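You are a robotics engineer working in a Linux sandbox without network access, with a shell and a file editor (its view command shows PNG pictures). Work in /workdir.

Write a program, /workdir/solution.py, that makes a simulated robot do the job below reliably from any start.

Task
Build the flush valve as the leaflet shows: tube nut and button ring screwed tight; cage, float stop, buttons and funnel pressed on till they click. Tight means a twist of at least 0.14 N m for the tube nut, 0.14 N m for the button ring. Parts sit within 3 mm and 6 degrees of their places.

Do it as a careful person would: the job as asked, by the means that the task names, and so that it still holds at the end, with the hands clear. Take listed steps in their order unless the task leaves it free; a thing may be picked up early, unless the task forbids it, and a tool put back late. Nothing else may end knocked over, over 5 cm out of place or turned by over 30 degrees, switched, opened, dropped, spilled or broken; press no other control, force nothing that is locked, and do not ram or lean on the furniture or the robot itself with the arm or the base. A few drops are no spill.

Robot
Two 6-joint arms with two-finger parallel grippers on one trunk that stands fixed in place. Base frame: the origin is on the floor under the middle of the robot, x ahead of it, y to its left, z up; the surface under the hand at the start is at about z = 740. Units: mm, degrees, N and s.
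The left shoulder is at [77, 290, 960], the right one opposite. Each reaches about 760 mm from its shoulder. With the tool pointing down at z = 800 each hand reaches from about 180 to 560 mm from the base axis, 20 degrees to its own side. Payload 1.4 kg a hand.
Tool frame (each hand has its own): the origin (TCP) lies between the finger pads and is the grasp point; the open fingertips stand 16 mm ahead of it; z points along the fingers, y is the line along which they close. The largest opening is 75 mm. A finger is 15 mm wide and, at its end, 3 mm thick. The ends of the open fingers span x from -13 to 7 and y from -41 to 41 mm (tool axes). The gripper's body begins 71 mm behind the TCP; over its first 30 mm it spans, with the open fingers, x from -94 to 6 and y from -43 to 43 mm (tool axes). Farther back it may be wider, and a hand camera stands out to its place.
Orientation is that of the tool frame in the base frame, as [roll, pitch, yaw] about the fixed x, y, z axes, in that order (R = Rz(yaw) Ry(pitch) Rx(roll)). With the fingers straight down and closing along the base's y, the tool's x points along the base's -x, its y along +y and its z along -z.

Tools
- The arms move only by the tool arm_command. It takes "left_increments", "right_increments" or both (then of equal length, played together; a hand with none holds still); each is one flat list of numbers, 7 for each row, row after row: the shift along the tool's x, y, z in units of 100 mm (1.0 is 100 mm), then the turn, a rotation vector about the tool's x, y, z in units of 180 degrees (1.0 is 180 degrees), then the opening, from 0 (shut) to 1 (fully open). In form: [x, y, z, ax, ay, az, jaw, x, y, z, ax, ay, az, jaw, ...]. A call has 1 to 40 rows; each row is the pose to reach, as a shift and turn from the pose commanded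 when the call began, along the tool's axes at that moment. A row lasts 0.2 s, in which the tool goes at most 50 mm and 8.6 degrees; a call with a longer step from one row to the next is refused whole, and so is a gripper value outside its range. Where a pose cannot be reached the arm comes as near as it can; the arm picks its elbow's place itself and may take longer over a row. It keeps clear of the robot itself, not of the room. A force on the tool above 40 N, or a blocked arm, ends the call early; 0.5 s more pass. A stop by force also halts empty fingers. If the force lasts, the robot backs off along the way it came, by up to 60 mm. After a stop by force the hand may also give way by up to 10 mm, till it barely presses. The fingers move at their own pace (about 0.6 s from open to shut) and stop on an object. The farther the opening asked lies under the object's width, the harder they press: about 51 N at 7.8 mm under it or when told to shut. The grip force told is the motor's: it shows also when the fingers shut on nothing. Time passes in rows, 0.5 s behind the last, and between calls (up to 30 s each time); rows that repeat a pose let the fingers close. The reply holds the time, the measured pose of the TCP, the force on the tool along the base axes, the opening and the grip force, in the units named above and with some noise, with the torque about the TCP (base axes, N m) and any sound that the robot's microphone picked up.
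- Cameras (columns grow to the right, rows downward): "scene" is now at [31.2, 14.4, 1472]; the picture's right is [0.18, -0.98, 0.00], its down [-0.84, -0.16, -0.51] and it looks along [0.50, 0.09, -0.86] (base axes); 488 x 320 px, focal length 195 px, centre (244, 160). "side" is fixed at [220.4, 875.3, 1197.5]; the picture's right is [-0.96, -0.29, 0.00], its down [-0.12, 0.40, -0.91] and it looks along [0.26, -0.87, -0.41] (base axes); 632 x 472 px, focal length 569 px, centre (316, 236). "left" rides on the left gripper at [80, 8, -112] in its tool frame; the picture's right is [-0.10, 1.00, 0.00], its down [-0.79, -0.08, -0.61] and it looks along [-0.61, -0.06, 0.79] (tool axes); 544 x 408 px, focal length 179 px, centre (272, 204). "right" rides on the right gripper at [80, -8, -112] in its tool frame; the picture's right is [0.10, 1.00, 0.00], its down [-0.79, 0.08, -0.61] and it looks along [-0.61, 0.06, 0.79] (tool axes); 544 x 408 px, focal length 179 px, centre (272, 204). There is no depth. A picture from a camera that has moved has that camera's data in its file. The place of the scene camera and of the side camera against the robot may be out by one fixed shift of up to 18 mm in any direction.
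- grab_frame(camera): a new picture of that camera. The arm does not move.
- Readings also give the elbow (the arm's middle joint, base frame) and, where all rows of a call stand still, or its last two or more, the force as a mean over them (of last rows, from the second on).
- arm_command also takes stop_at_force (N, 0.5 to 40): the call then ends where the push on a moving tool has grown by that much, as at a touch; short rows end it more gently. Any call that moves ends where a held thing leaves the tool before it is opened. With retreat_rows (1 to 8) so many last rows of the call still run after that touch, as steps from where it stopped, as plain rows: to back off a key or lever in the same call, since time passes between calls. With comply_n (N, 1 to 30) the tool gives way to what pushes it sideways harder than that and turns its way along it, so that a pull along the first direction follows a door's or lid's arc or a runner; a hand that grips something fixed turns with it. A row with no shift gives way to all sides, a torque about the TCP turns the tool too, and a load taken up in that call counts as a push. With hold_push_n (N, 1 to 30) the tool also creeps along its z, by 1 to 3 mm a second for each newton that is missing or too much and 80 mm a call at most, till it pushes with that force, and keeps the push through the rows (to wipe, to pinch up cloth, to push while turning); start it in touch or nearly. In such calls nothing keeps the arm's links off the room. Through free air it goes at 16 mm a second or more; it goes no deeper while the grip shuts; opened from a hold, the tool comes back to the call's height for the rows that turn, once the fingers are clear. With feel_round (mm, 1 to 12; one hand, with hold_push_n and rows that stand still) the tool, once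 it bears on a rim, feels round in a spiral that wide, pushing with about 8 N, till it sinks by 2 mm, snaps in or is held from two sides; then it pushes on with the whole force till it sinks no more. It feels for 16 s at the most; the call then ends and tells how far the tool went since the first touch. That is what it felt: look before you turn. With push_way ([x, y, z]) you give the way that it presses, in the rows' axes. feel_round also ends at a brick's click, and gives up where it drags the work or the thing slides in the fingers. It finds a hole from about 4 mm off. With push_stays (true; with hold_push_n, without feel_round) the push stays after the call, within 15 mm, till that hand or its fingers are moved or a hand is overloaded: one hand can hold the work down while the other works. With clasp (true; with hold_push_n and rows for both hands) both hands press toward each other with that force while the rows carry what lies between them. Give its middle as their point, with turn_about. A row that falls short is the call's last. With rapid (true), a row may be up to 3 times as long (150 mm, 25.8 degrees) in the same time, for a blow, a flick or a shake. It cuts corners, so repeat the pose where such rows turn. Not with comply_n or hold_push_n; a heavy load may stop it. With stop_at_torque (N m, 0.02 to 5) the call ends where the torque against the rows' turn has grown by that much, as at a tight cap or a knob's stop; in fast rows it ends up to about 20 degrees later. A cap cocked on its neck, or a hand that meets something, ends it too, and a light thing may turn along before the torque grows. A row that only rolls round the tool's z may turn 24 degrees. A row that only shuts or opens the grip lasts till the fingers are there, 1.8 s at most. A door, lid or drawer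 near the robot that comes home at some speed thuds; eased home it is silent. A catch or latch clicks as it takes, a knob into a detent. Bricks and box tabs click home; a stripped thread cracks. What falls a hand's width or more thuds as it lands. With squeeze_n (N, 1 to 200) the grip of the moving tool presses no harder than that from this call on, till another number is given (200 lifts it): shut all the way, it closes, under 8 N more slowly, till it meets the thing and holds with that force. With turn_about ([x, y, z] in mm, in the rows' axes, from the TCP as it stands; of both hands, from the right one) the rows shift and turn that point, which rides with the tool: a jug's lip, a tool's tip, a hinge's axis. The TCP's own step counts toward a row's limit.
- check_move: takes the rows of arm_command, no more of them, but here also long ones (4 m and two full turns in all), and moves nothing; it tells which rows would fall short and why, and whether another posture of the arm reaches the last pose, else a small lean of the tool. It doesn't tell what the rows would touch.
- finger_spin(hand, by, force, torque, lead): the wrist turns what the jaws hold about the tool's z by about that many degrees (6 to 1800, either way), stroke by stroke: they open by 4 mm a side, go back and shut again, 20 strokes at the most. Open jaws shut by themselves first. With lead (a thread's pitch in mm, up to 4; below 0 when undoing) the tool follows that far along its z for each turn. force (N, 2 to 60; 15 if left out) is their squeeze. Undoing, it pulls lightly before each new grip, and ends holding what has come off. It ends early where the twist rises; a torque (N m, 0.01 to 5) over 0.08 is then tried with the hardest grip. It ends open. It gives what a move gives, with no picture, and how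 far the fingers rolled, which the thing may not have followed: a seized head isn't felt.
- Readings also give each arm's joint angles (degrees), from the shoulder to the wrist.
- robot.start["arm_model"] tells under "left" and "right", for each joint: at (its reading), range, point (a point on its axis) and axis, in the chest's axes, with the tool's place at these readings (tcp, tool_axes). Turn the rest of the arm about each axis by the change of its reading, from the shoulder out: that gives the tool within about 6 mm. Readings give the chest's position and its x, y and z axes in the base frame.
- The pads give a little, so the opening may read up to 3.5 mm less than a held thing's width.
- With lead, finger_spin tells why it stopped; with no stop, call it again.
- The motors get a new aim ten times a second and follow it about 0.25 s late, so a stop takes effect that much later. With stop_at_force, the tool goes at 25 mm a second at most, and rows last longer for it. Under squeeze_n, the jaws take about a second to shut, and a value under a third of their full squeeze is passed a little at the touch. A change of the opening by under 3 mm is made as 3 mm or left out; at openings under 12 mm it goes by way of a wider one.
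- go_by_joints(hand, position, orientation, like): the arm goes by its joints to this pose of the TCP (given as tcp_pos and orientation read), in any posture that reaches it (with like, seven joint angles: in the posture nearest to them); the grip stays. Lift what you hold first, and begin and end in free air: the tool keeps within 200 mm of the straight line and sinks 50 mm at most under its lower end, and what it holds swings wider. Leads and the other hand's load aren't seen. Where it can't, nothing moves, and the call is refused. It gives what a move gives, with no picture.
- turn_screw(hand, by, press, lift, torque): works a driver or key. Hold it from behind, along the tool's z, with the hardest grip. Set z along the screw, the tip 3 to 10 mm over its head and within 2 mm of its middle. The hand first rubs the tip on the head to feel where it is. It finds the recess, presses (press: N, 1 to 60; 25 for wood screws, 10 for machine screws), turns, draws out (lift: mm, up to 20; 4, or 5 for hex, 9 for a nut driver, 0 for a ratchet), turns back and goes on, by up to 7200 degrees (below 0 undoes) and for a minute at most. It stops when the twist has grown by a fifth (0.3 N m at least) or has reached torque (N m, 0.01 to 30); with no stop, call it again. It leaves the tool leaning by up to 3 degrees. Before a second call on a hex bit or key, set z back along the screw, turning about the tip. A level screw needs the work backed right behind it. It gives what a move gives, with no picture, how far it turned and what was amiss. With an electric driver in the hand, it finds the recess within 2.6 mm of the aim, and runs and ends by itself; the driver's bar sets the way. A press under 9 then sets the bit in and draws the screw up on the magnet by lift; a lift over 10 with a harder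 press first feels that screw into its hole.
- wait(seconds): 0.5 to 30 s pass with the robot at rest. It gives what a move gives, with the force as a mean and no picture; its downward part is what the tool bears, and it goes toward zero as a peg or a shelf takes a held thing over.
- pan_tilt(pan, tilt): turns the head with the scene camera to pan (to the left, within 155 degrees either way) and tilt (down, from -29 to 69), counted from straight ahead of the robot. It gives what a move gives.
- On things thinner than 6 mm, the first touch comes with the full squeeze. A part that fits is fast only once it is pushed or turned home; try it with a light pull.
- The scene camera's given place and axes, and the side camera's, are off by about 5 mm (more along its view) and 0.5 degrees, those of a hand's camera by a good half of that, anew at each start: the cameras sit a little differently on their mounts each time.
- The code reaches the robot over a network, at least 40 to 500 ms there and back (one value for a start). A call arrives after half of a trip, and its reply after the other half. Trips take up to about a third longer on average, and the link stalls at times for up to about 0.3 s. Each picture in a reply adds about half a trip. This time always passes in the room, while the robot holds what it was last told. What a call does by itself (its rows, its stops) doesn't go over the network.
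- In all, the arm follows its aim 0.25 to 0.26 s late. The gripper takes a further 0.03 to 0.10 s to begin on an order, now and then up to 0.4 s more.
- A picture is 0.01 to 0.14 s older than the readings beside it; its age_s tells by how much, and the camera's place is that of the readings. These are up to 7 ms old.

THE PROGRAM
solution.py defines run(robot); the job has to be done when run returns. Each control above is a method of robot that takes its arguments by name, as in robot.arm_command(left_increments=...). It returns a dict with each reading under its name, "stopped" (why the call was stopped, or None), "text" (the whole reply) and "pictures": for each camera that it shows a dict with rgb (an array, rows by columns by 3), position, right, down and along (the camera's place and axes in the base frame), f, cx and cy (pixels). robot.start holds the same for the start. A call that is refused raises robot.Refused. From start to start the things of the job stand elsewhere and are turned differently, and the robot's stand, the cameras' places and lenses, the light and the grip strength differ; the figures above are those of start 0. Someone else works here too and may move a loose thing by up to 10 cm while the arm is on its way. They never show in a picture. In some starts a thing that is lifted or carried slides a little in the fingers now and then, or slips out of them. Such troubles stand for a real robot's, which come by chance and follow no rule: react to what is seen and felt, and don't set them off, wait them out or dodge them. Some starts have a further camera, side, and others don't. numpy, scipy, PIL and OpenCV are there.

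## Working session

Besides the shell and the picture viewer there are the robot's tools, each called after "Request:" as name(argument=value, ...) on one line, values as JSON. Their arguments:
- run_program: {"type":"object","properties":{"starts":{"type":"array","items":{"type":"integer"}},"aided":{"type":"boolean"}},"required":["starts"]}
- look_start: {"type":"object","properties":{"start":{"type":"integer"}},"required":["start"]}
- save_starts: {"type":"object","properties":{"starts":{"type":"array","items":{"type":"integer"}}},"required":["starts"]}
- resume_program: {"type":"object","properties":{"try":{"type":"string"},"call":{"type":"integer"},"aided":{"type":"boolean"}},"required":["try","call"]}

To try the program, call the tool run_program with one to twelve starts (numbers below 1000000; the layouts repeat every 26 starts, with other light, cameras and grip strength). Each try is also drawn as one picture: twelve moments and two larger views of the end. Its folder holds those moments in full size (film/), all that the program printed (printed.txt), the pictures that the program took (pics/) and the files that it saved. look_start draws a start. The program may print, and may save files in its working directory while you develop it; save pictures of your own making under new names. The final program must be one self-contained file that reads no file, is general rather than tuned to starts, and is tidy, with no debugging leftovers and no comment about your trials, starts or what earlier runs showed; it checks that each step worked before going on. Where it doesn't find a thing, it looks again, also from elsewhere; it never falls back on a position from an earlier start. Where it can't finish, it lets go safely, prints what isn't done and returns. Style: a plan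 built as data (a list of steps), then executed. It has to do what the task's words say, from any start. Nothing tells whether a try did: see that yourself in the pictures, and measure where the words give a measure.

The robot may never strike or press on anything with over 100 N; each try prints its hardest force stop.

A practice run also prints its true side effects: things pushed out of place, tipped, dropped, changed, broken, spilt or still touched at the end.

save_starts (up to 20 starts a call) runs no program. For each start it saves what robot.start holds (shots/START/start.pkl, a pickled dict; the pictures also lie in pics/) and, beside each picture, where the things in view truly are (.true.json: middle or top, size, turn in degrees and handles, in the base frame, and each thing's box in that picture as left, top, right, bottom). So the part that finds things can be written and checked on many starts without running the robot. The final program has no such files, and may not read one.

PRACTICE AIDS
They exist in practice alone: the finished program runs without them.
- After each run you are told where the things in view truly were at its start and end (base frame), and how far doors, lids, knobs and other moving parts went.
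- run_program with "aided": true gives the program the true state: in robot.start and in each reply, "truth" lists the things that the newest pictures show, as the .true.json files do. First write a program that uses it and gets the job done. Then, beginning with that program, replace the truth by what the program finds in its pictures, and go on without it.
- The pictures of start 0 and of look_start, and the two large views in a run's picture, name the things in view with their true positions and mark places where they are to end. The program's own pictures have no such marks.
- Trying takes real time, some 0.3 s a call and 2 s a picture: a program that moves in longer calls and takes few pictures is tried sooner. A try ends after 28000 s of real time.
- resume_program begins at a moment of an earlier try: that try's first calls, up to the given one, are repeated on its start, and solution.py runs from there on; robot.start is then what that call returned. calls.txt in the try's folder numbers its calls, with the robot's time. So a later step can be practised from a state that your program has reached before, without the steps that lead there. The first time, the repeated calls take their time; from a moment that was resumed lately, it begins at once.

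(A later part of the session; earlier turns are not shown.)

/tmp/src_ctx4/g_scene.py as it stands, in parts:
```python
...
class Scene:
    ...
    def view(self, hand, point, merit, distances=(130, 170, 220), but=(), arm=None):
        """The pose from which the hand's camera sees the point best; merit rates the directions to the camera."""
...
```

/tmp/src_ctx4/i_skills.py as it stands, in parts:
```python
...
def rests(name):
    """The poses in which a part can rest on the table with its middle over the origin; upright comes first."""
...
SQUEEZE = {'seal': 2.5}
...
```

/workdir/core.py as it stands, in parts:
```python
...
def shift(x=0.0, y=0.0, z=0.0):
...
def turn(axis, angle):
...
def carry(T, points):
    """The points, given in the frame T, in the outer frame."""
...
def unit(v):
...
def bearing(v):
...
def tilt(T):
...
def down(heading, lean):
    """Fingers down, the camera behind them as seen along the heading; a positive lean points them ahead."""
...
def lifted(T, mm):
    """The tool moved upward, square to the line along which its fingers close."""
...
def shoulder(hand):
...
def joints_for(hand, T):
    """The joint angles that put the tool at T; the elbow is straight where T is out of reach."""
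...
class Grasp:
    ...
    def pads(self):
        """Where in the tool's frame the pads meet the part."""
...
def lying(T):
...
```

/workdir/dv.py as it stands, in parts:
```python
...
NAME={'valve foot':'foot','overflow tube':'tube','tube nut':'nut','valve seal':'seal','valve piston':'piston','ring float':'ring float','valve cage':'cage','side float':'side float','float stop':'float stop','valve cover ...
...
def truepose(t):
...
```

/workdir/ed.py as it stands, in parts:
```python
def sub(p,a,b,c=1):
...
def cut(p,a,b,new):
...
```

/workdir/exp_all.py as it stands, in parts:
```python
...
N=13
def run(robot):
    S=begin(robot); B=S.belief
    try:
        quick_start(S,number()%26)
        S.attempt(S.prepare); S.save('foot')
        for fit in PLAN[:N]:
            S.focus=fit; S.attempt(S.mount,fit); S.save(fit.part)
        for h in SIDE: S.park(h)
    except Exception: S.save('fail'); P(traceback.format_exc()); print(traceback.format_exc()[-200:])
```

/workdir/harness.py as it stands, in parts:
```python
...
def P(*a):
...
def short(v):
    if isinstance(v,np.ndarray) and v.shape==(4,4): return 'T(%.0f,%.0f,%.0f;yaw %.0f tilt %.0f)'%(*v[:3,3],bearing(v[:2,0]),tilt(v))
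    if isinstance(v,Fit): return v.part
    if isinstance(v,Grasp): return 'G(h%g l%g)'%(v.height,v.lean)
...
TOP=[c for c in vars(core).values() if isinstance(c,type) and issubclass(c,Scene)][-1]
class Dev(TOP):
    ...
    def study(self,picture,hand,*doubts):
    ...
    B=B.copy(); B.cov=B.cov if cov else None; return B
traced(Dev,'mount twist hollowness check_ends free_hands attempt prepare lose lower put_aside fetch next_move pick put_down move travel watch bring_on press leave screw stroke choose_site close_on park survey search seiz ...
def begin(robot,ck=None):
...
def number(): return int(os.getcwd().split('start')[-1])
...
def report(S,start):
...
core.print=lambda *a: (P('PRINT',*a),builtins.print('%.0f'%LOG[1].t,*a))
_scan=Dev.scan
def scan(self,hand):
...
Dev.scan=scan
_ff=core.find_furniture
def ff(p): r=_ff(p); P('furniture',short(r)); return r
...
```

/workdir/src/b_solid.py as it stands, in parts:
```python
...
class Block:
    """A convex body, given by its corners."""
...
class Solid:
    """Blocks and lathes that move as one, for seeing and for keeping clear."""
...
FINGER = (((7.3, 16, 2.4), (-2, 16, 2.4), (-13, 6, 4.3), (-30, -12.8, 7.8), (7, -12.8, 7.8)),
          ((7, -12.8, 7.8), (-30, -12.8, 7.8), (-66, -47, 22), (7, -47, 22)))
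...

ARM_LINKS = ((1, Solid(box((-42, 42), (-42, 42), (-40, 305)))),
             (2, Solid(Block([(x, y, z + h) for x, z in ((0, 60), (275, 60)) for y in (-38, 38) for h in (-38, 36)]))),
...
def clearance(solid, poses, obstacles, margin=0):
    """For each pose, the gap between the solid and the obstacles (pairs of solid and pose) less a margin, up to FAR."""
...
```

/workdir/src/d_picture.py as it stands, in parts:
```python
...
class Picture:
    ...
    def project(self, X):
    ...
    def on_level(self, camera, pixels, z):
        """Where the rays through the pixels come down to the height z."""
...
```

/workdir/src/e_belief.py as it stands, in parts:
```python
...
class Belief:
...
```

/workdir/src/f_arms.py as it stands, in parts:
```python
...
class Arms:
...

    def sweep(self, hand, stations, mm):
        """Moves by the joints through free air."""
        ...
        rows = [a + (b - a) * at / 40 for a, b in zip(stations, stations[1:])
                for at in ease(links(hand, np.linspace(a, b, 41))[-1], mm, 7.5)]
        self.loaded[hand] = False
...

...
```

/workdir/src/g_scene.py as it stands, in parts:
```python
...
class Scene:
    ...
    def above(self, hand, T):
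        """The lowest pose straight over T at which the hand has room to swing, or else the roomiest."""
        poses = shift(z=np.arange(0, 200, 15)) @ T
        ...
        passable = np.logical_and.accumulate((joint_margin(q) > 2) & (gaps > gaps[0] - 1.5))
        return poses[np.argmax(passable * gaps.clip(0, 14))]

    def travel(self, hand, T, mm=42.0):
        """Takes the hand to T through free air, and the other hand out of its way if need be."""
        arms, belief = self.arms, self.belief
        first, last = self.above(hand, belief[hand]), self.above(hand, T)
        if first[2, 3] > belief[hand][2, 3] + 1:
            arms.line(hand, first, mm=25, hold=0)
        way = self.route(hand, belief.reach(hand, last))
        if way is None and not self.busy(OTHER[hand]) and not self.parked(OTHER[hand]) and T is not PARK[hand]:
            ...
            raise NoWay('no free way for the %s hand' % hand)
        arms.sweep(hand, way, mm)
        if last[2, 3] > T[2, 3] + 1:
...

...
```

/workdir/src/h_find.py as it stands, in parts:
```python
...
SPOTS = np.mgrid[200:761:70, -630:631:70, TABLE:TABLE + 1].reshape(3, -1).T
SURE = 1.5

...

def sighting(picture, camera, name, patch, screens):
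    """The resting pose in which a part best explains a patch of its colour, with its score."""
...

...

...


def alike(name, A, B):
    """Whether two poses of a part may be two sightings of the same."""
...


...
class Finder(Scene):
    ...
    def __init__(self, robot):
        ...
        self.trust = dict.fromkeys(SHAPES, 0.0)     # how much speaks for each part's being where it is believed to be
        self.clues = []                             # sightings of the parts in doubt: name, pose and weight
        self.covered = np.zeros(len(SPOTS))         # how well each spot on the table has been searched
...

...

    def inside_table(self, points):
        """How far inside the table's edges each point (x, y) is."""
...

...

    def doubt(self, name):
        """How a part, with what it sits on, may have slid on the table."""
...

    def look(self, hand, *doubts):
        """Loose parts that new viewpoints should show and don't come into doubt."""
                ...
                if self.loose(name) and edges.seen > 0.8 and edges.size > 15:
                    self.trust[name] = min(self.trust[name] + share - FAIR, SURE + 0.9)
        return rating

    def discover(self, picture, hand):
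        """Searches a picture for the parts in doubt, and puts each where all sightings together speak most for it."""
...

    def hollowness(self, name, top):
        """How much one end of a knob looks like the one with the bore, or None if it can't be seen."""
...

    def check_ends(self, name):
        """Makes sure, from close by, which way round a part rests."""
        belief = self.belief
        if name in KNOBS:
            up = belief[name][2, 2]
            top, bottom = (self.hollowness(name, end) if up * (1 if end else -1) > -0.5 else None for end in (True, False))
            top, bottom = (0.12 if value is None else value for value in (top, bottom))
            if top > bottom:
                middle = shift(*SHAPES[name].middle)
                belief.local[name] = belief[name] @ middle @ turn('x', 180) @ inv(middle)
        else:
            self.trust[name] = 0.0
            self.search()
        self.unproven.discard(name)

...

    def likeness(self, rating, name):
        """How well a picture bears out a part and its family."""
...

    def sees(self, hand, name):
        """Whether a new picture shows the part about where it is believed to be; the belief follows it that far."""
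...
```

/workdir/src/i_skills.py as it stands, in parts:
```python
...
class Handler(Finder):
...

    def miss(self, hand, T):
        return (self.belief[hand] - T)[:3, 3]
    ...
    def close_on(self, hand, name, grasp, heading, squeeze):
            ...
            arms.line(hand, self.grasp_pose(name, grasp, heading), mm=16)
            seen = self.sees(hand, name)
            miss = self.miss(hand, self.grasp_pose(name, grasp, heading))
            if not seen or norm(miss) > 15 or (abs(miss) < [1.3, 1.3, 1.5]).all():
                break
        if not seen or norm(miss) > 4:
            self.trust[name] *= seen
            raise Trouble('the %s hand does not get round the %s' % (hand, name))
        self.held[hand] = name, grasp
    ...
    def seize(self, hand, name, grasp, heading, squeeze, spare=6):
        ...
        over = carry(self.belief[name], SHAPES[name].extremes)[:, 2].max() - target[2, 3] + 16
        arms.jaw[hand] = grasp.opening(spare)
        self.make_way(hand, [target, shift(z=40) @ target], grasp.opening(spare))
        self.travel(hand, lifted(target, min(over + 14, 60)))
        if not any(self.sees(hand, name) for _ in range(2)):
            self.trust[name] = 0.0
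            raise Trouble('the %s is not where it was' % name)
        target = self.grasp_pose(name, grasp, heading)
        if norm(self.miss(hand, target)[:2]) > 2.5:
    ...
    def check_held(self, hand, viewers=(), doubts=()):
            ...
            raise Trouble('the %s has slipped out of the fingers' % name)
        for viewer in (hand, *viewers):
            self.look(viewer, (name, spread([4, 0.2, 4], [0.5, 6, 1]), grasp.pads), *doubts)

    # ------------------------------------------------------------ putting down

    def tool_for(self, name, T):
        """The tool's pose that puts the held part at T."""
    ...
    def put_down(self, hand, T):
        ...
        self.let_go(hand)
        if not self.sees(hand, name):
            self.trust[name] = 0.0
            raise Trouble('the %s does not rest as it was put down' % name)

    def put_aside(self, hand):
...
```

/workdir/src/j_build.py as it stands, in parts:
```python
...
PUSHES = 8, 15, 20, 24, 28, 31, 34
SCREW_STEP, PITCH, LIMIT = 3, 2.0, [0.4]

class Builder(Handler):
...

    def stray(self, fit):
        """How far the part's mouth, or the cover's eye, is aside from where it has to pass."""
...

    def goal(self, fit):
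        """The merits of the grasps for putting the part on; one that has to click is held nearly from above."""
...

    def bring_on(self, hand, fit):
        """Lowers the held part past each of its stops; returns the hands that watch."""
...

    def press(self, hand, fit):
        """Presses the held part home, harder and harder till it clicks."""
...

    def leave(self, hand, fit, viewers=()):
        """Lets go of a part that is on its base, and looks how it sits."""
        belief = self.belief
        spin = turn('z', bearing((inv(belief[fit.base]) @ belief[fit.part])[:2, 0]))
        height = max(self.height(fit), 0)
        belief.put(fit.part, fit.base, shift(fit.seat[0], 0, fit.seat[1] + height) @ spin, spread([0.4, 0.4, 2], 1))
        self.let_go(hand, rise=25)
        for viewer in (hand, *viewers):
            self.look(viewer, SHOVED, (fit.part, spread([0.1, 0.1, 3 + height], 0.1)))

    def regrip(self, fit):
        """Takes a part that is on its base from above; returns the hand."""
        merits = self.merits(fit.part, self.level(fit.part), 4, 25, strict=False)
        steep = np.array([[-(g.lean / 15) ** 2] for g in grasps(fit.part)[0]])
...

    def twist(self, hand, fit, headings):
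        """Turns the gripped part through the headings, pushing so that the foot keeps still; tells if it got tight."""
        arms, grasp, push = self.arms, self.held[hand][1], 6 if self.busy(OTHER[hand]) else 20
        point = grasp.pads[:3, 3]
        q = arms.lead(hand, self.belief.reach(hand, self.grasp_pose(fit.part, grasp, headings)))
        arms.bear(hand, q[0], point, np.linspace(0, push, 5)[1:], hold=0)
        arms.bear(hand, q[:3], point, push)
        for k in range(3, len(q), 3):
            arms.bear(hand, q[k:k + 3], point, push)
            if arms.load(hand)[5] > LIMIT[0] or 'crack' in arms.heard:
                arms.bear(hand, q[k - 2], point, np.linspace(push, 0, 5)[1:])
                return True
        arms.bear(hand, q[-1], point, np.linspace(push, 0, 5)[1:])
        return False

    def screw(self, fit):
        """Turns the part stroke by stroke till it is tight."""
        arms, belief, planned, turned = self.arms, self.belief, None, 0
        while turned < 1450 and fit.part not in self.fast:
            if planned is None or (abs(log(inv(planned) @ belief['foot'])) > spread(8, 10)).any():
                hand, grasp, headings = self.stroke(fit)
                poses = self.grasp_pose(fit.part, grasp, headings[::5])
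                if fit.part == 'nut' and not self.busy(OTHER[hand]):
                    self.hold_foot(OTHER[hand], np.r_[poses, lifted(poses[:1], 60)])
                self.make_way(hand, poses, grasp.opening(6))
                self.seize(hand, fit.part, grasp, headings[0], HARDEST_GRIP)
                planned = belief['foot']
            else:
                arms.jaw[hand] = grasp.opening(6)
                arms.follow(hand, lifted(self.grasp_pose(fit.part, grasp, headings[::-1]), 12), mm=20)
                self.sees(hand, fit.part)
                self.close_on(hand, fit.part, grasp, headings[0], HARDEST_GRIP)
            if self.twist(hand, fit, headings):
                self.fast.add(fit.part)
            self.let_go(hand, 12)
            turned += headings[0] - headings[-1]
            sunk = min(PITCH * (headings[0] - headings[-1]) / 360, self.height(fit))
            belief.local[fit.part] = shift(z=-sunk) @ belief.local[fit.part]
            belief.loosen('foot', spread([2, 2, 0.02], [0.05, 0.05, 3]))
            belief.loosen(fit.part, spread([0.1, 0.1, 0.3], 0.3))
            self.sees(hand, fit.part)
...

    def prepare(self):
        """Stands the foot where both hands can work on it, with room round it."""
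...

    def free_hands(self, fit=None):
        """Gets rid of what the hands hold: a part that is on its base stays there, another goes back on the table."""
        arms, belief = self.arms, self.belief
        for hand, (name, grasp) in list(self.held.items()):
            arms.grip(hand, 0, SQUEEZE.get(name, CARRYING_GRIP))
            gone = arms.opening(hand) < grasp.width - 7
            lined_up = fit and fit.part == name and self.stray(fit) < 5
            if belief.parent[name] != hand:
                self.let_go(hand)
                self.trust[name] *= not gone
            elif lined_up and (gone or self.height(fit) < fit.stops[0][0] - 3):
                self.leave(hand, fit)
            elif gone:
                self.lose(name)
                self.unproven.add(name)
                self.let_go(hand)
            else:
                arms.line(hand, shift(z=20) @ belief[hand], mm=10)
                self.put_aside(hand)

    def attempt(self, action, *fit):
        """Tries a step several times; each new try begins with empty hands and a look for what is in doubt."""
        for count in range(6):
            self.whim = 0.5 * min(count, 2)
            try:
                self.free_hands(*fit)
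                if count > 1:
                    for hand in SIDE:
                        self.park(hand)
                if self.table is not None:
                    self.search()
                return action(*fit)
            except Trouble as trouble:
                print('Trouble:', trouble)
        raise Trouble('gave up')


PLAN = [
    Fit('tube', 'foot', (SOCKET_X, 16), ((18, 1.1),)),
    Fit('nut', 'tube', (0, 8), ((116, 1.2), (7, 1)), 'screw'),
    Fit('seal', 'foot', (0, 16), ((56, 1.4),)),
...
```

```bash
cd /workdir && python3 - <<'E'
from ed import *
sub('b_solid.py',"ARM_LINKS = (","MITTEN = Solid(Block([(x, s * (37.5 + thick), z) for x, z, thick in FINGER[0] + FINGER[1] for s in (-1, 1)]))\nARM_LINKS = (")
sub('g_scene.py','''        """The lowest pose straight over T at which the hand has room to swing, or else the roomiest."""''','''        """The lowest pose straight over T at which the hand has room to swing, open and shut, or else the roomiest."""''')
sub('g_scene.py','''        return poses[np.argmax(passable * gaps.clip(0, 14))]

    def travel(self, hand, T, mm=42.0):
        """Takes the hand to T through free air, and the other hand out of its way if need be."""
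        arms, belief = self.arms, self.belief
        first, last = self.above(hand, belief[hand]), self.above(hand, T)
        if first[2, 3] > belief[hand][2, 3] + 1:
            arms.line(hand, first, mm=25, hold=0)
''','''        if not self.busy(hand):
            gaps = np.minimum(gaps, clearance(MITTEN, poses, self.standing()) + 8)
        return poses[np.where(passable, gaps.clip(None, 14), -np.inf).argmax()]

    def travel(self, hand, T, opening=None):
        """Takes the hand to T through free air, and the other hand out of its way if need be."""
        arms, belief = self.arms, self.belief
        first = self.above(hand, belief[hand])
        if first[2, 3] > belief[hand][2, 3] + 1:
            arms.line(hand, first, mm=25, hold=0)
        if opening:
            arms.grip(hand, opening)
        last = self.above(hand, T)
''')
sub('g_scene.py','arms.sweep(hand, way, mm)','arms.sweep(hand, way)')
sub('f_arms.py','def sweep(self, hand, stations, mm):','def sweep(self, hand, stations):')
sub('f_arms.py','[-1], mm, 7.5)]','[-1], 42, 7.5)]')
sub('i_skills.py','''        arms.jaw[hand] = grasp.opening(spare)
        self.make_way(hand, [target, shift(z=40) @ target], grasp.opening(spare))
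        self.travel(hand, lifted(target, min(over + 14, 60)))
        if not any(self.sees(hand, name) for _ in range(2)):
            self.trust[name] = 0.0
            raise Trouble('the %s is not where it was' % name)
''','''        self.make_way(hand, [target, shift(z=40) @ target], grasp.opening(spare))
        self.travel(hand, lifted(target, min(over + 14, 60)), grasp.opening(spare))
        self.confirm(hand, name)
''')
sub('i_skills.py','''            seen = self.sees(hand, name)
            miss = self.miss(hand, self.grasp_pose(name, grasp, heading))
            if not seen or norm(miss) > 15 or (abs(miss) < [1.3, 1.3, 1.5]).all():
                break
        if not seen or norm(miss) > 4:
            self.trust[name] *= seen
''','''            self.confirm(hand, name)
            miss = self.miss(hand, self.grasp_pose(name, grasp, heading))
            if norm(miss) > 15 or (abs(miss) < [1.3, 1.3, 1.5]).all():
                break
        if norm(miss) > 4:
''')
sub('i_skills.py','''        if not self.sees(hand, name):
            self.trust[name] = 0.0
            raise Trouble('the %s does not rest as it was put down' % name)
''','''        self.confirm(hand, name)
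''')
sub('i_skills.py','''        for viewer in (hand, *viewers):
            self.look(viewer, (name, spread([4, 0.2, 4], [0.5, 6, 1]), grasp.pads), *doubts)
''','''        for viewer in (hand, *viewers):
            slide = spread([4, 0.2, 4], [0.5, 6, 1])
            rating = self.look(viewer, (name, slide, grasp.pads), *doubts)
            if viewer == hand and name in rating and rating[name][1] < FAIR:
                self.look(hand, (name, 2.5 * slide, grasp.pads))
''')
sub('i_skills.py','''    def miss(self, hand, T):''','''    def confirm(self, hand, name):
        """Makes sure that a part is still about where it is believed to be."""
        if not any(self.sees(hand, name) for _ in range(2)):
            self.lose(self.bottom(name))
            raise Trouble('the %s is not where it was' % name)

    def miss(self, hand, T):''')
cut('j_build.py','    def stray(self, fit):','    def goal(','''    def stray(self, fit, aside=(0, 0)):
        """How far the part's mouth, or the cover's eye, is from where it has to pass, or from that far aside of it."""
        points = np.array([[0, 0, 0]] + [[SOCKET_X, 0, 8]] * (fit.part == 'cover'))
        return norm((carry(self.offset(fit), points) - points)[:, :2] - aside, axis=1).max()

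''')
cut('j_build.py','    def bring_on(','    def press(','''    def hover(self, hand, fit):
        """Brings the held part over its seat, wherever the valve stands by now; returns its turn and who watches."""
        for _ in range(3):
            seat, top = self.seat(fit), shift(z=fit.clear + 15)
            spin = self.spin_for(hand, seat, fit.clear + 15)
            self.carry_to(hand, seat @ top @ spin)
            viewers = self.watch(hand, fit, [self.tool_for(fit.part, T @ spin) for T in (seat, seat @ top)])
            self.check_held(hand)
            if not any(self.sees(viewer, 'foot') for viewer in (*viewers, hand)):
                self.relocate()
            elif norm((self.seat(fit) - seat)[:3, 3]) < 12:
                return spin, viewers
        raise Trouble('the %s does not get over its seat' % fit.part)

    def bring_on(self, hand, fit):
        """Lowers the held part past each of its stops; where it bears on one, it tries again in a spiral round there."""
        arms = self.arms
        spin, viewers = self.hover(hand, fit)

        def move_to(height, aside, **options):
            arms.line(hand, self.tool_for(fit.part, self.seat(fit, height) @ shift(*aside) @ spin), **options)
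            if arms.loaded[hand]:
                self.jostle(fit, self.held[hand][1])
            self.check_held(hand, viewers, [SHOVED])

        arms.heard = ''
        for height, play in fit.stops:
            threaded = fit.finish == 'screw' and height == fit.stops[-1][0]
            for aside in play * SPIRAL:
                for _ in range(3):
                    move_to(height + 3.5, aside, mm=8)
                    if self.stray(fit, aside) < 0.6 * play:
                        break
                move_to(height - 7.5, aside, mm=2.5, hold=2, touch=True)
                if self.height(fit) < height + (2 if threaded else -3):
                    break
            else:
                raise Trouble('the %s does not go on' % fit.part)
        return viewers

    def lower(self, hand, fit):
        """Slides the held part down to its seat."""
        spin = turn('z', bearing(self.offset(fit)[:2, 0]))
        for _ in range(3):
            if self.arms.line(hand, self.tool_for(fit.part, self.seat(fit, -2) @ spin), mm=5, touch=True,
                              stop_at_force=15, may_stop=True):
                break
        self.jostle(fit, self.held[hand][1])

''')
cut('j_build.py','    def leave(','    def regrip(','''    def leave(self, hand, fit, viewers=()):
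        """Lets go of a part that is on its base, and looks how it sits; tells whether it is seen there."""
        belief = self.belief
        spin = turn('z', bearing((inv(belief[fit.base]) @ belief[fit.part])[:2, 0]))
        height = max(self.height(fit), 0)
        likely = 0 if fit.finish == 'rest' or fit.part in self.fast else min(height, fit.stops[-1][0])
        belief.put(fit.part, fit.base, shift(fit.seat[0], 0, fit.seat[1] + likely) @ spin, spread([0.4, 0.4, 1], 1))
        self.let_go(hand, rise=25)
        ratings = [self.look(viewer, SHOVED, (fit.part, spread([0.1, 0.1, 3 + min(height, 15)], 0.1)))
                   for viewer in (hand, *viewers)]
        return any(rating[fit.part][1] > FAIR for rating in ratings if fit.part in rating)

''')
cut('j_build.py','    def twist(','    def prepare(','''    def twist(self, hand, fit, headings):
        """Turns the gripped part through the headings till it stiffens, then on in small steps till it is tight.

        If no hand holds the foot, a push keeps it still.  Returns the headings that were passed.
        """
        arms, grasp = self.arms, self.held[hand][1]
        point, (push, firm) = grasp.pads[:3, 3], (6, 6) if self.busy(OTHER[hand]) else (18, 28)
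        path = self.belief.reach(hand, self.grasp_pose(fit.part, grasp, headings))
        q, last, twists = arms.lead(hand, path), len(path) - 1, []
        arms.bear(hand, q[0], point, np.linspace(0, push, 4)[1:], hold=0)
        if not arms.bear(hand, q[last % 2::2], point, push, stop_at_torque=STIFF, may_stop=True):
            last, push = norm(path - arms.joints(hand), axis=1).argmin(), firm
            q = path - path[last] + arms.joints(hand)
            arms.bear(hand, q[last], point, np.linspace(0, push, 5)[1:], hold=0)
            for last in range(len(q))[last + 1:last + 15]:
                arms.bear(hand, q[last], point, push, hold=1)
                twists.append(arms.load(hand)[5])
                if twists[-1] > 0.4 or sum(twists[-4:]) > 4 * 0.28:
                    break
        if twists and (twists[-1] > 0.4 or sum(twists[-4:]) > 4 * TIGHT):
            self.fast.add(fit.part)
        arms.bear(hand, arms.joints(hand), point, np.linspace(push, 0, 5)[1:], hold=0)
        return headings[:last + 1]

    def screw(self, fit):
        """Turns the part stroke by stroke till it is tight; a light grip on the nut slips before its thread strips."""
        arms, belief, planned, turned = self.arms, self.belief, None, 0
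        squeeze = 30 if fit.part == 'nut' else HARDEST_GRIP
        while turned < 1450 and fit.part not in self.fast:
            if planned is None or (abs(log(inv(planned) @ belief['foot'])) > spread(8, 10)).any():
                hand, grasp, headings = self.stroke(fit)
                poses = self.grasp_pose(fit.part, grasp, headings[::5])
                if fit.part == 'nut' and not self.busy(OTHER[hand]):
                    self.hold_foot(OTHER[hand], np.r_[poses, lifted(poses[:1], 60)])
                self.make_way(hand, poses, grasp.opening(6))
                self.seize(hand, fit.part, grasp, headings[0], squeeze)
                planned = belief['foot']
            else:
                arms.jaw[hand] = grasp.opening(6)
                arms.follow(hand, lifted(self.grasp_pose(fit.part, grasp, passed[::-1]), 12), mm=20)
                self.confirm(hand, fit.part)
                self.close_on(hand, fit.part, grasp, headings[0], squeeze)
            passed = self.twist(hand, fit, headings)
            self.let_go(hand, 12)
            turned += np.ptp(passed) + SCREW_STEP
            belief.local[fit.part] = shift(z=-min(PITCH * np.ptp(passed) / 360, self.height(fit))) @ belief.local[fit.part]
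            belief.loosen('foot', spread([2, 2, 0.02], [0.05, 0.05, 3]))
            belief.loosen(fit.part, spread([0.1, 0.1, 0.3], 0.3))
            seen = self.sees(hand, fit.part)
        if self.busy(OTHER[hand]):
            self.let_go(OTHER[hand])
            seen = self.sees(OTHER[hand], 'foot')
        if not seen:
            self.lose('foot')

    def mount(self, fit):
        """Puts a part on and makes it fast, going on from where an earlier attempt has left it."""
        belief, hand, viewers = self.belief, None, []
        if belief.parent[fit.part] != fit.base:
            hand, _ = self.fetch(fit.part, lambda: [(None, self.goal(fit))])
            viewers = self.bring_on(hand, fit)
        elif fit.finish != 'screw' and fit.part not in self.fast:
            hand = self.regrip(fit)
        if hand:
            if fit.finish == 'click':
                self.press(hand, fit)
            elif fit.finish == 'rest':
                self.lower(hand, fit)
            self.leave(hand, fit, viewers)
        if fit.finish == 'screw' and fit.part not in self.fast:
            self.screw(fit)
        if fit.finish != 'rest' and fit.part not in self.fast:
            raise Trouble('the %s %s' % (fit.part, 'is not tight' if fit.finish == 'screw' else 'has not clicked'))
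        if fit.finish == 'rest' and self.height(fit) > 2.5:
            raise Trouble('the %s sits too high' % fit.part)
        belief.pin(fit.part, lambda T: T[2, 3:] - fit.seat[1], [0.3])

''')
cut('j_build.py','    def free_hands(','PLAN = [','''    def free_hands(self, fit=None):
        """Gets rid of what the hands hold: a part that is on its base stays there, another goes back on the table."""
        arms, belief = self.arms, self.belief
        for hand, (name, grasp) in list(self.held.items()):
            arms.grip(hand, 0, SQUEEZE.get(name, CARRYING_GRIP))
            gone = arms.opening(hand) < grasp.width - 7
            lined_up = fit and fit.part == name and self.stray(fit) < 5
            if belief.parent[name] != hand:
                self.let_go(hand)
                if gone:
                    self.lose(self.bottom(name))
            elif lined_up and (gone or self.height(fit) < fit.stops[0][0] - 3):
                if not self.leave(hand, fit) and gone:
                    self.dropped(name)
            elif gone:
                self.dropped(name)
                self.let_go(hand)
            else:
                arms.line(hand, shift(z=20) @ belief[hand], mm=10)
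                self.put_aside(hand)

    def attempt(self, action, *fit):
        """Tries a step several times and tells if it worked; each try begins with empty hands and a look for what is lost."""
        for count in range(7):
            self.whim = 0.5 * min(count, 2)
            try:
                self.free_hands(*fit)
                if count > 1:
                    for hand in SIDE:
                        self.park(hand)
                if self.table is not None:
                    self.search(*(f.part for f in fit))
                action(*fit)
                return True
            except (Trouble, self.robot.Refused) as trouble:
                print('Trouble:', trouble)
        return False

    def withdraw(self, fit=None):
        """Empties the hands and takes them clear of the work."""
        for hand in SIDE:
            for action in (lambda: self.free_hands(fit), lambda: self.park(hand)):
                with suppress(Trouble, self.robot.Refused):
                    action()


''')
sub('j_build.py','SCREW_STEP, PITCH, LIMIT = 3, 2.0, [0.4]','''SPIRAL = np.array([0.6 * np.sqrt(k) * turn('z', 137.5 * k)[:2, 0] for k in (0, *range(14))])
SCREW_STEP, PITCH = 3, 2.0
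STIFF, TIGHT = 0.1, 0.2       # N m; the second leaves the 0.14 asked for after the arm's own friction''')
s=open('src/j_build.py').read()
s+='''

def run(robot):
    builder, undone, fit = Builder(robot), list(PLAN), None
    if builder.attempt(builder.survey) and builder.attempt(builder.prepare):
        for fit in PLAN:
            if builder.attempt(builder.mount, fit):
                undone.remove(fit)
            elif builder.belief.parent.get(fit.part) != fit.base:
                break
    builder.withdraw(fit)
    print('Not done: ' + ', '.join(fit.part for fit in undone) if undone else 'The valve is built.')
'''
open('src/j_build.py','w').write(s)

cut('h_find.py','def sighting(','def alike(','''def sightings(picture, camera, name, patch, screens):
    """The poses, for each way of resting, in which a part may explain a patch of its colour."""
    solid = SHAPES[name]

    def silhouette(T):
        return cv2.convexHull(picture.project(carry(inv(camera) @ T, solid.extremes)).astype(np.float32))

    def slide(T, yaws, reach):
        middle = shift(*carry(T, solid.middle))
        guesses = [S for S in middle @ turn('z', yaws) @ inv(middle) @ T if 0.12 < area / cv2.contourArea(silhouette(S)) < 3]
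        return locate(picture, camera, solid, COLOUR[name], guesses, reach, screens)

    area = cv2.contourArea(cv2.convexHull(patch.astype(np.int32)))
    for rest in rests(name):
        spot = picture.on_level(camera, patch.mean(0), carry(rest, solid.middle)[2])
        reach = int(0.7 * solid.radius * picture.focal / norm(spot - camera[:3, 3])) + 4
        turned = name in KEYED or lying(rest)
        found = slide(shift(*spot[:2]) @ rest, np.arange(0, 360, 15) if turned else [0], reach)[:2]
        if turned and found:
            found += slide(found[0][1], [180], reach)
            found = [pair for _, T in found for pair in slide(T, np.arange(-8, 9, 4), 3 + reach // 8)[:1]]
        yield from (T for score, T in found if score > CHANCE)


@dataclass
class Sight:
    """A picture of the table, the camera's pose, and the solids that hide some of it."""
    picture: Picture
    camera: np.ndarray
    screens: list

    def evidence(self, name, T):
        """How much this picture speaks for a part's being at T, or against it."""
        edges = self.picture.edges(self.camera, SHAPES[name], T, self.screens)
        if not edges:
            return 0.0
        score = self.picture.scores(edges, COLOUR[name], 3).max() * (1 if tilt(T) < 20 else 0.92)
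        return (score - CHANCE) * edges.seen ** 2 * min(300 / norm((T - self.camera)[:3, 3]), 1.6)


@dataclass
class Lead:
    """A pose that a part may have, and the evidence for it."""
    name: str
    pose: np.ndarray
    weight: float = 0.0

    def weigh(self, sights):
        for sight in sights:
            if self.weight > -0.6:
                self.weight += sight.evidence(self.name, self.pose)
        return self


''')
sub('h_find.py','SURE = 1.5','CHANCE, SURE = 0.38, 1.2       # the score that a wrong pose may get; the evidence that settles where a part is')
cut('h_find.py','        self.clues = []','    def inside_table(','''        self.album, self.leads = [], []             # the pictures of the search that is under way, and what they suggest
        self.covered = np.zeros(len(SPOTS))         # how well each spot on the table has been searched
        self.unproven = set()                       # knobs that may rest the other way round than believed
        self.viewpoint = np.zeros(3)

    def bottom(self, name):
        """The lowest of the parts that are put together with this one."""
        while self.belief.parent[name] in SHAPES:
            name = self.belief.parent[name]
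        return name

    def family(self, name):
        return [other for other in self.parts() if self.bottom(other) == self.bottom(name)]

    def loose(self, name):
        return name not in self.belief or self.family(name) == [name] and not self.root(name)

    def unsure(self):
        return [name for name in SHAPES if self.trust[name] < SURE and self.loose(name)]

    def lose(self, name):
        """Stops trusting where a part is; the search for it begins there."""
        self.covered = norm(SPOTS[:, :2] - self.belief[name][:2, 3], axis=1) / 100
        self.trust[name] = 0.0

    def dropped(self, name):
        self.lose(name)
        self.belief.forget(name)
        self.unproven |= {name} & set(KNOBS)

''')
cut('h_find.py','    def doubt(self, name):','    def look(','')
cut('h_find.py','    def discover(','    def hollowness(','''    def discover(self, picture, hand, names):
        """Searches a picture for these parts, and puts each where all pictures together speak most for it."""
        belief = self.belief
        self.study(picture, hand)
        camera = belief[hand + ' camera']
        placed = {name: belief[name] for name in self.parts() if name not in names}
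        sight = Sight(picture, camera, self.arm_solids(hand, self.arms.joints(hand))[:2] + self.other_arm(hand)
                      + [(LEAFLET, self.leaflet)] + [(SHAPES[name], T) for name, T in placed.items()])
        free, X = bare(picture, camera, sight.screens), carry(inv(camera), SPOTS)
        pixels = picture.project(X)
        self.covered += picture.inside(pixels, 15) * picture.sample(np.float32(free), pixels) * (250 / norm(X, axis=1)) ** 2
        self.album.insert(0, sight)
        new = [Lead(name, belief[name]) for name in names if name in belief]
        new += [Lead(name, T) for name in names for patch in patches((picture.tint(COLOUR[name]) > 0.5) & free)
                if self.inside_table(picture.on_level(camera, patch.mean(0), TABLE + 10)[:2]) > -25
                for T in sightings(picture, camera, name, patch, sight.screens)]
        self.leads = ([lead.weigh([sight]) for lead in self.leads if lead.name in names and lead.weight > 0]
                      + [lead.weigh(self.album) for lead in new])
        self.leads.sort(key=lambda lead: -lead.weight)
        chosen = {}
        for lead in self.leads:
            name, T = lead.name, lead.pose
            if lead.weight > 0.1 and not any(overlap(name, T, other, S) for other, S in placed.items() if other != name):
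                if name not in chosen:
                    chosen[name], placed[name], self.trust[name] = lead, T, lead.weight
                elif not alike(name, T, placed[name]):
                    self.trust[name] = min(self.trust[name], 4 * (chosen[name].weight - lead.weight))
        for name in names:
            if name in belief and name in chosen and not alike(name, belief[name], placed[name]):
                belief.forget(name)
            if name in chosen and name not in belief:
                belief.put(name, hand + ' camera', inv(camera) @ placed[name], spread(10, 6))
                belief.attach(name, None)
                self.settle(name)
                self.unproven |= {name} & set(KNOBS) if lying(placed[name]) else set()
            self.trust[name] *= name in chosen
        self.study(picture, hand)

    def furnish(self, unseen=()):
        """Sets the fixed obstacles, with a lid over the table as high as the tallest of the unseen parts."""
        heights = [np.ptp(SHAPES[name].corners, axis=0)[[1, 2]].max() + 24 * (not self.loose(name)) for name in unseen]
        self.fixtures = [(UNSEEN, shift(z=TABLE + height)) for height in sorted(heights)[-1:]]
        if self.table is not None:
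            self.fixtures += [(WALLS, self.table), (LEAFLET_ROOM, self.leaflet)]

    def survey(self):
        """Finds the furniture with the head's camera, and takes pictures all over the table with the hands' cameras."""
        self.furnish(SHAPES)
        for hand in SIDE:
            self.park(hand)
        views, tour = [], []
        for pan, down_by in ((0, 58), (12, 52), (-12, 52)):
            self.robot.pan_tilt(pan=pan, tilt=down_by)
            picture = self.frame('scene')
            views.append((*find_furniture(picture), picture))
            if views[-1][2] > 0.5:
                break
        self.table, self.leaflet, _, overview = max(views, key=lambda view: view[2])
        self.furnish(SHAPES)
        for hand, side in SIDE.items():
            for x, y, heading, lean in LOOKOUTS:
                with suppress(NoWay):
                    self.travel(hand, shift(x, y * side, 940) @ down(heading * side, lean))
                    tour.append((hand, self.shoot(hand), self.arms.joints(hand)))
            self.park(hand)
        self.chart(tour, overview)

    def chart(self, tour, overview):
        """Goes through the pictures twice: the bright parts first serve to calibrate the cameras, then all are sought."""
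        belief, now = self.belief, dict(self.belief.joints)
        for names in ([name for name in SHAPES if COLOUR[name] in HUES], SHAPES):
            self.album, self.leads, self.trust = [], [], dict.fromkeys(SHAPES, 0.0)
            for hand, picture, joints in tour:
                belief.read(hand, joints)
                self.calibrate(hand, picture)
                self.discover(picture, hand, [name for name in self.unsure() if name in names])
                belief.read(hand, now[hand])
            belief.put('head', None, overview.stated, spread(14, 1.2))
            solids = {name: (SHAPES[name], COLOUR[name]) for name in self.parts()}
            overview.stated = align(belief, overview, 'head', solids, lambda *_: [])[0]['head']
            self.table, self.leaflet, _ = find_furniture(overview)

    def approach(self, point, merit, distances, but=()):
        """Takes either hand to where it sees a point; returns that hand, or None."""
        for hand in sorted(SIDE, key=lambda hand: norm(point[:2] - shoulder(hand)[:2])):
            for crowded in (True, False):
                if not self.busy(hand) and self.go_and_see(hand, point, merit, distances=distances, but=but):
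                    return hand
                if crowded and norm((self.belief[OTHER[hand]][:3, 3] - point)[:2]) < 250:
                    self.park(OTHER[hand])
        return None

    def overlook(self, point, radius, but):
        """Takes a hand to a view from above, and from a side picked by chance, of all within a radius of the point."""
        side, near = unit(self.random.normal(size=2)), max(160, 4.5 * radius)
        return self.approach(point, lambda way: 0.7 * way[:, :2] @ side - 2 * abs(way[:, 2] - 0.8),
                             near + np.array([0, 50, 110, 180]), but)

    def relocate(self):
        """Finds the valve again after it has been moved."""
        family = self.family('foot')
        self.furnish(family)
        for _ in range(6):
            hand = self.overlook(carry(self.belief['foot'], [0, 0, 50]), 65, family)
            if hand and self.sees(hand, 'foot', 60, range(0, 360, 20)):
                self.trust['foot'] = 2 * SURE
                break
        self.furnish()

    def search(self, *needed):
        """Looks at the parts in doubt from new sides, and over the table for the missing, till all are known."""
        belief, visits = self.belief, dict.fromkeys(SHAPES, 0)
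        if self.trust['foot'] < SURE and not self.loose('foot'):
            self.relocate()
        for _ in range(40):
            unsure = self.unsure()
            wanted = [name for name in unsure if name in needed or visits[name] < 8 or name == 'foot']
            if not wanted:
                break
            self.furnish(unsure)
            name = min(wanted, key=lambda name: visits[name] + 2.5 * (name not in belief))
            visits[name] += 1
            if name in belief and (visits[name] == 1 or self.trust[name] > 0 and visits[name] % 4):
                hand = self.overlook(carry(belief[name], SHAPES[name].middle), SHAPES[name].radius, unsure)
            else:
                spot = SPOTS[(self.covered + 99 * (self.inside_table(SPOTS[:, :2]) < 0)).argmin()]
                self.covered += 0.7 * (norm(SPOTS - spot, axis=1) < 80)
                hand = self.overlook(spot, 50, unsure)
            if hand:
                self.discover(self.shoot(hand), hand, unsure)
            if visits[name] > 5 and self.trust[name] > SURE / 2:
                self.trust[name] = SURE
        self.album, self.leads = [], []
        self.furnish()
        missing = [name for name in ('foot', *needed) if self.trust[name] < SURE / 4 and name in self.unsure()]
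        if missing:
            raise Trouble('cannot find the ' + ' and the '.join(missing))

''')
cut('h_find.py','    def check_ends(','    def likeness(','''    def check_ends(self, name):
        """Looks from close by which way round a knob rests; it stays unproven till that was seen with it standing."""
        belief, votes = self.belief, 0.0
        up = belief[name][2, 2]
        for sign in (1, -1):
            value = self.hollowness(name, sign > 0) if sign * up > -0.5 and abs(votes) < 0.2 else None
            votes += 0 if value is None else sign * (0.3 - value)
        if votes < 0:
            middle = shift(*SHAPES[name].middle)
            belief.local[name] = belief[name] @ middle @ turn('x', 180) @ inv(middle)
        if votes and not lying(belief[name]):
            self.unproven.discard(name)

''')
s=open('src/h_find.py').read(); i=s.index('    def sees(')
s=s[:i]+'''    def sees(self, hand, name, mm=30, yaws=(0, -15, 15, -30, 30)):
        """Whether a new picture shows the part within about so many mm and such turns; the belief follows it."""
        picture, belief, base = self.shoot(hand), self.belief, self.bottom(name)
        best = self.likeness(self.study(picture, hand, (base, spread([4, 4, 0.1], [0.1, 0.1, 6]))), name), belief.copy()
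        if best[0] > (FAIR if mm <= 30 else 0.6):
            return True
        before, turned = belief.copy(), base in KEYED or lying(belief[base])
        for yaw in yaws if turned else (0,):
            belief.become(before.copy())
            middle = shift(*carry(belief[base], SHAPES[base].middle))
            belief.local[base] = middle @ turn('z', yaw) @ inv(middle) @ belief[base]
            belief.loosen(base, spread([mm, mm, 0.1], [0.1, 0.1, 8]))
            best = max(best, (self.likeness(self.study(picture, hand), name), belief.copy()), key=lambda pair: pair[0])
        belief.become(best[1] if best[0] > 0.55 else before)
        return best[0] > 0.55
'''
open('src/h_find.py','w').write(s)
sub('h_find.py','SURE + 0.9)','SURE + 1)')
s=open('harness.py').read()
i=s.index('_scan=Dev.scan'); j=s.index('_ff=core')
s=s[:i]+'''_disc=Dev.discover
def disc(self,*a):
    _disc(self,*a); P('  unsure',' '.join('%s:%.1f%s'%(n,self.trust[n],'' if n in self.belief else 'X') for n in self.unsure() if n in a[2]))
Dev.discover=disc
_chart=Dev.chart
def chart(self,tour,overview):
    pickle.dump((tour,overview,self.table,self.leaflet,dict(self.belief.joints),self.mounts),open('tour.pkl','wb')); _chart(self,tour,overview)
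    P('RESULT',report(self,number()%26))
Dev.chart=chart
'''+s[j:]
s=s.replace("'mount twist","'relocate hover mount twist")
s=s.replace("    if isinstance(v,Fit)","    if isinstance(v,np.ndarray) and v.ndim==1 and len(v)>3: return '[%.0f..%.0f]'%(v[0],v[-1])\n    if isinstance(v,Fit)")
open('harness.py','w').write(s)
open('t19.py','w').write('''"""offline chart: t19.py RUN|START [v]"""
from harness import *
import harness
a=sys.argv[1]; V=len(sys.argv)>2; st=int(a.split('start')[-1])
class R: start=pickle.load(open('shots/%d/start.pkl'%(st if st<40 else st%26),'rb'))
S=TOP(R); B=S.belief
if os.path.exists('runs/%s/tour.pkl'%a):
    tour,head,S.table,S.leaflet,now,S.mounts=pickle.load(open('runs/%s/tour.pkl'%a,'rb'))
    for h,m in S.mounts.items(): B.put(h+' camera',h,m,spread([2,2,5],.3),m); B.read(h,now[h])
else:
    sh=pickle.load(open(glob.glob('runs/00[89]_start%d/shots.pkl'%st)[0],'rb'))
    head=Picture([x for x in sh if x['cam']=='scene'][0]); S.table,S.leaflet,sc=find_furniture(head); tour=[]
    for x in sh:
        if x['cam']!='scene' and x.get('tag')=='survey': S.arms.take({**x['read'],'text':''}); tour.append((x['cam'],Picture(x),S.arms.joints(x['cam'])))
    for h in SIDE: B.read(h,joints_for(h,PARK[h]))
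tr={NAME[n]:t for n,t in tab.truth(st%26).items() if n in NAME}
def err(n):
    T=B[n]; TT=truepose(tr[n]); k=0 if n in KEYED else 2; a=TT[:3,k]@T[:3,k]
    return norm(carry(T,SHAPES[n].middle)[:2]-tr[n]['centre'][:2]),deg(np.arccos(np.clip(abs(a) if n in REVERSIBLE else a,-1,1)))
d=S.discover
def disc(p,h,names):
    t=time.process_time(); d(p,h,names)
    if V: print(h[0],'%.0fs'%(time.process_time()-t),len(S.leads),' '.join('%s%s:%.1f%s'%(n[:2],n[-2:],S.trust[n],('' if err(n)[0]<40 and err(n)[1]<30 else '!%d/%d'%err(n))) for n in names if n in B))
S.discover=disc
t0=time.process_time(); S.chart(tour,head)
print(a,'cpu %.0f'%(time.process_time()-t0),'unsure',[(n,round(float(S.trust[n]),1)) for n in S.unsure()],report(S,st%26))
''')
E
python3 t19.py 5 v & python3 t19.py 23 > /tmp/r1.txt; wait; cat /tmp/r1.txt
```

```text
l 1s 29 seal:0.6 pion:0.2 riat:0.8 siat:0.5 flop:0.3
l 1s 56 seal:0.6 pion:0.3 riat:0.9 siat:0.7 flop:0.4
l 1s 64 seal:0.8 pion:0.3 riat:1.7 siat:1.4 flop:0.6
l 1s 46 seal:0.8 pion:0.9 flop:1.6
l 1s 39 seal:0.9 pion:1.4 fuel:0.6
l 0s 29 seal:2.0 fuel:0.7
r 0s 13 fuel:1.0
r 0s 17 fuel:1.1
r 1s 22 fuel:1.1
r 1s 28 fuel:1.5
r 0s 0 
r 0s 0 
l 5s 104 foot:0.2 seal:0.4 pion:0.2 riat:0.8 cage:0.1 siat:0.7 flop:0.4 fuel:0.0
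l 6s 221 foot:0.4 seal:1.1 pion:0.8 riat:1.9 cage:0.4 siat:1.8 flop:0.4 bung:0.2 laon:0.0!156/89 smon:0.1!7/42 fuel:0.0
l 4s 230 foot:0.4 seal:1.3 pion:0.8 cage:0.4 flop:1.2 bung:0.3 laon:0.0!156/89 smon:0.1!7/42 fuel:0.2
l 8s 295 foot:0.7 tube:0.2!290/89 nuut:0.1 pion:1.3 cage:0.7 flop:2.3 bung:0.7 laon:0.1!159/0 smon:0.5!7/42 fuel:0.4
l 10s 310 foot:1.0 tube:0.1 nuut:0.3 cage:0.9 coer:0.5 bung:1.2 laon:0.6 smon:0.9!7/42 fuel:0.5
l 7s 333 foot:1.1 tube:0.2 nuut:0.3 cage:1.2 coer:0.5 bung:1.7 laon:0.6 smon:0.9!7/42 fuel:0.5
r 6s 279 foot:1.1 tube:0.2 nuut:0.6 cage:1.2 coer:0.7 laon:1.2 smon:0.9!8/42 fuel:1.1
r 7s 234 foot:1.1 tube:0.4 nuut:0.9 cage:1.2 coer:0.9 smon:1.2 fuel:1.6
r 2s 109 foot:1.1 tube:0.4 nuut:0.9 cage:1.3 coer:0.9
r 5s 118 foot:1.3 tube:0.5 nuut:1.2 coer:1.3
r 1s 32 tube:0.7
r 0s 28 tube:0.7
5 cpu 73 unsure [('tube', 0.7)] WRONG [('small button', 0, 178)] missing [] yaw -0.7 err 0.5 leaflet 
23 cpu 75 unsure [('foot', 0.4), ('large button', 0.9)] WRONG [('small button', 1, 176)] missing [] yaw 0.3 err 0.5 leaflet 
```

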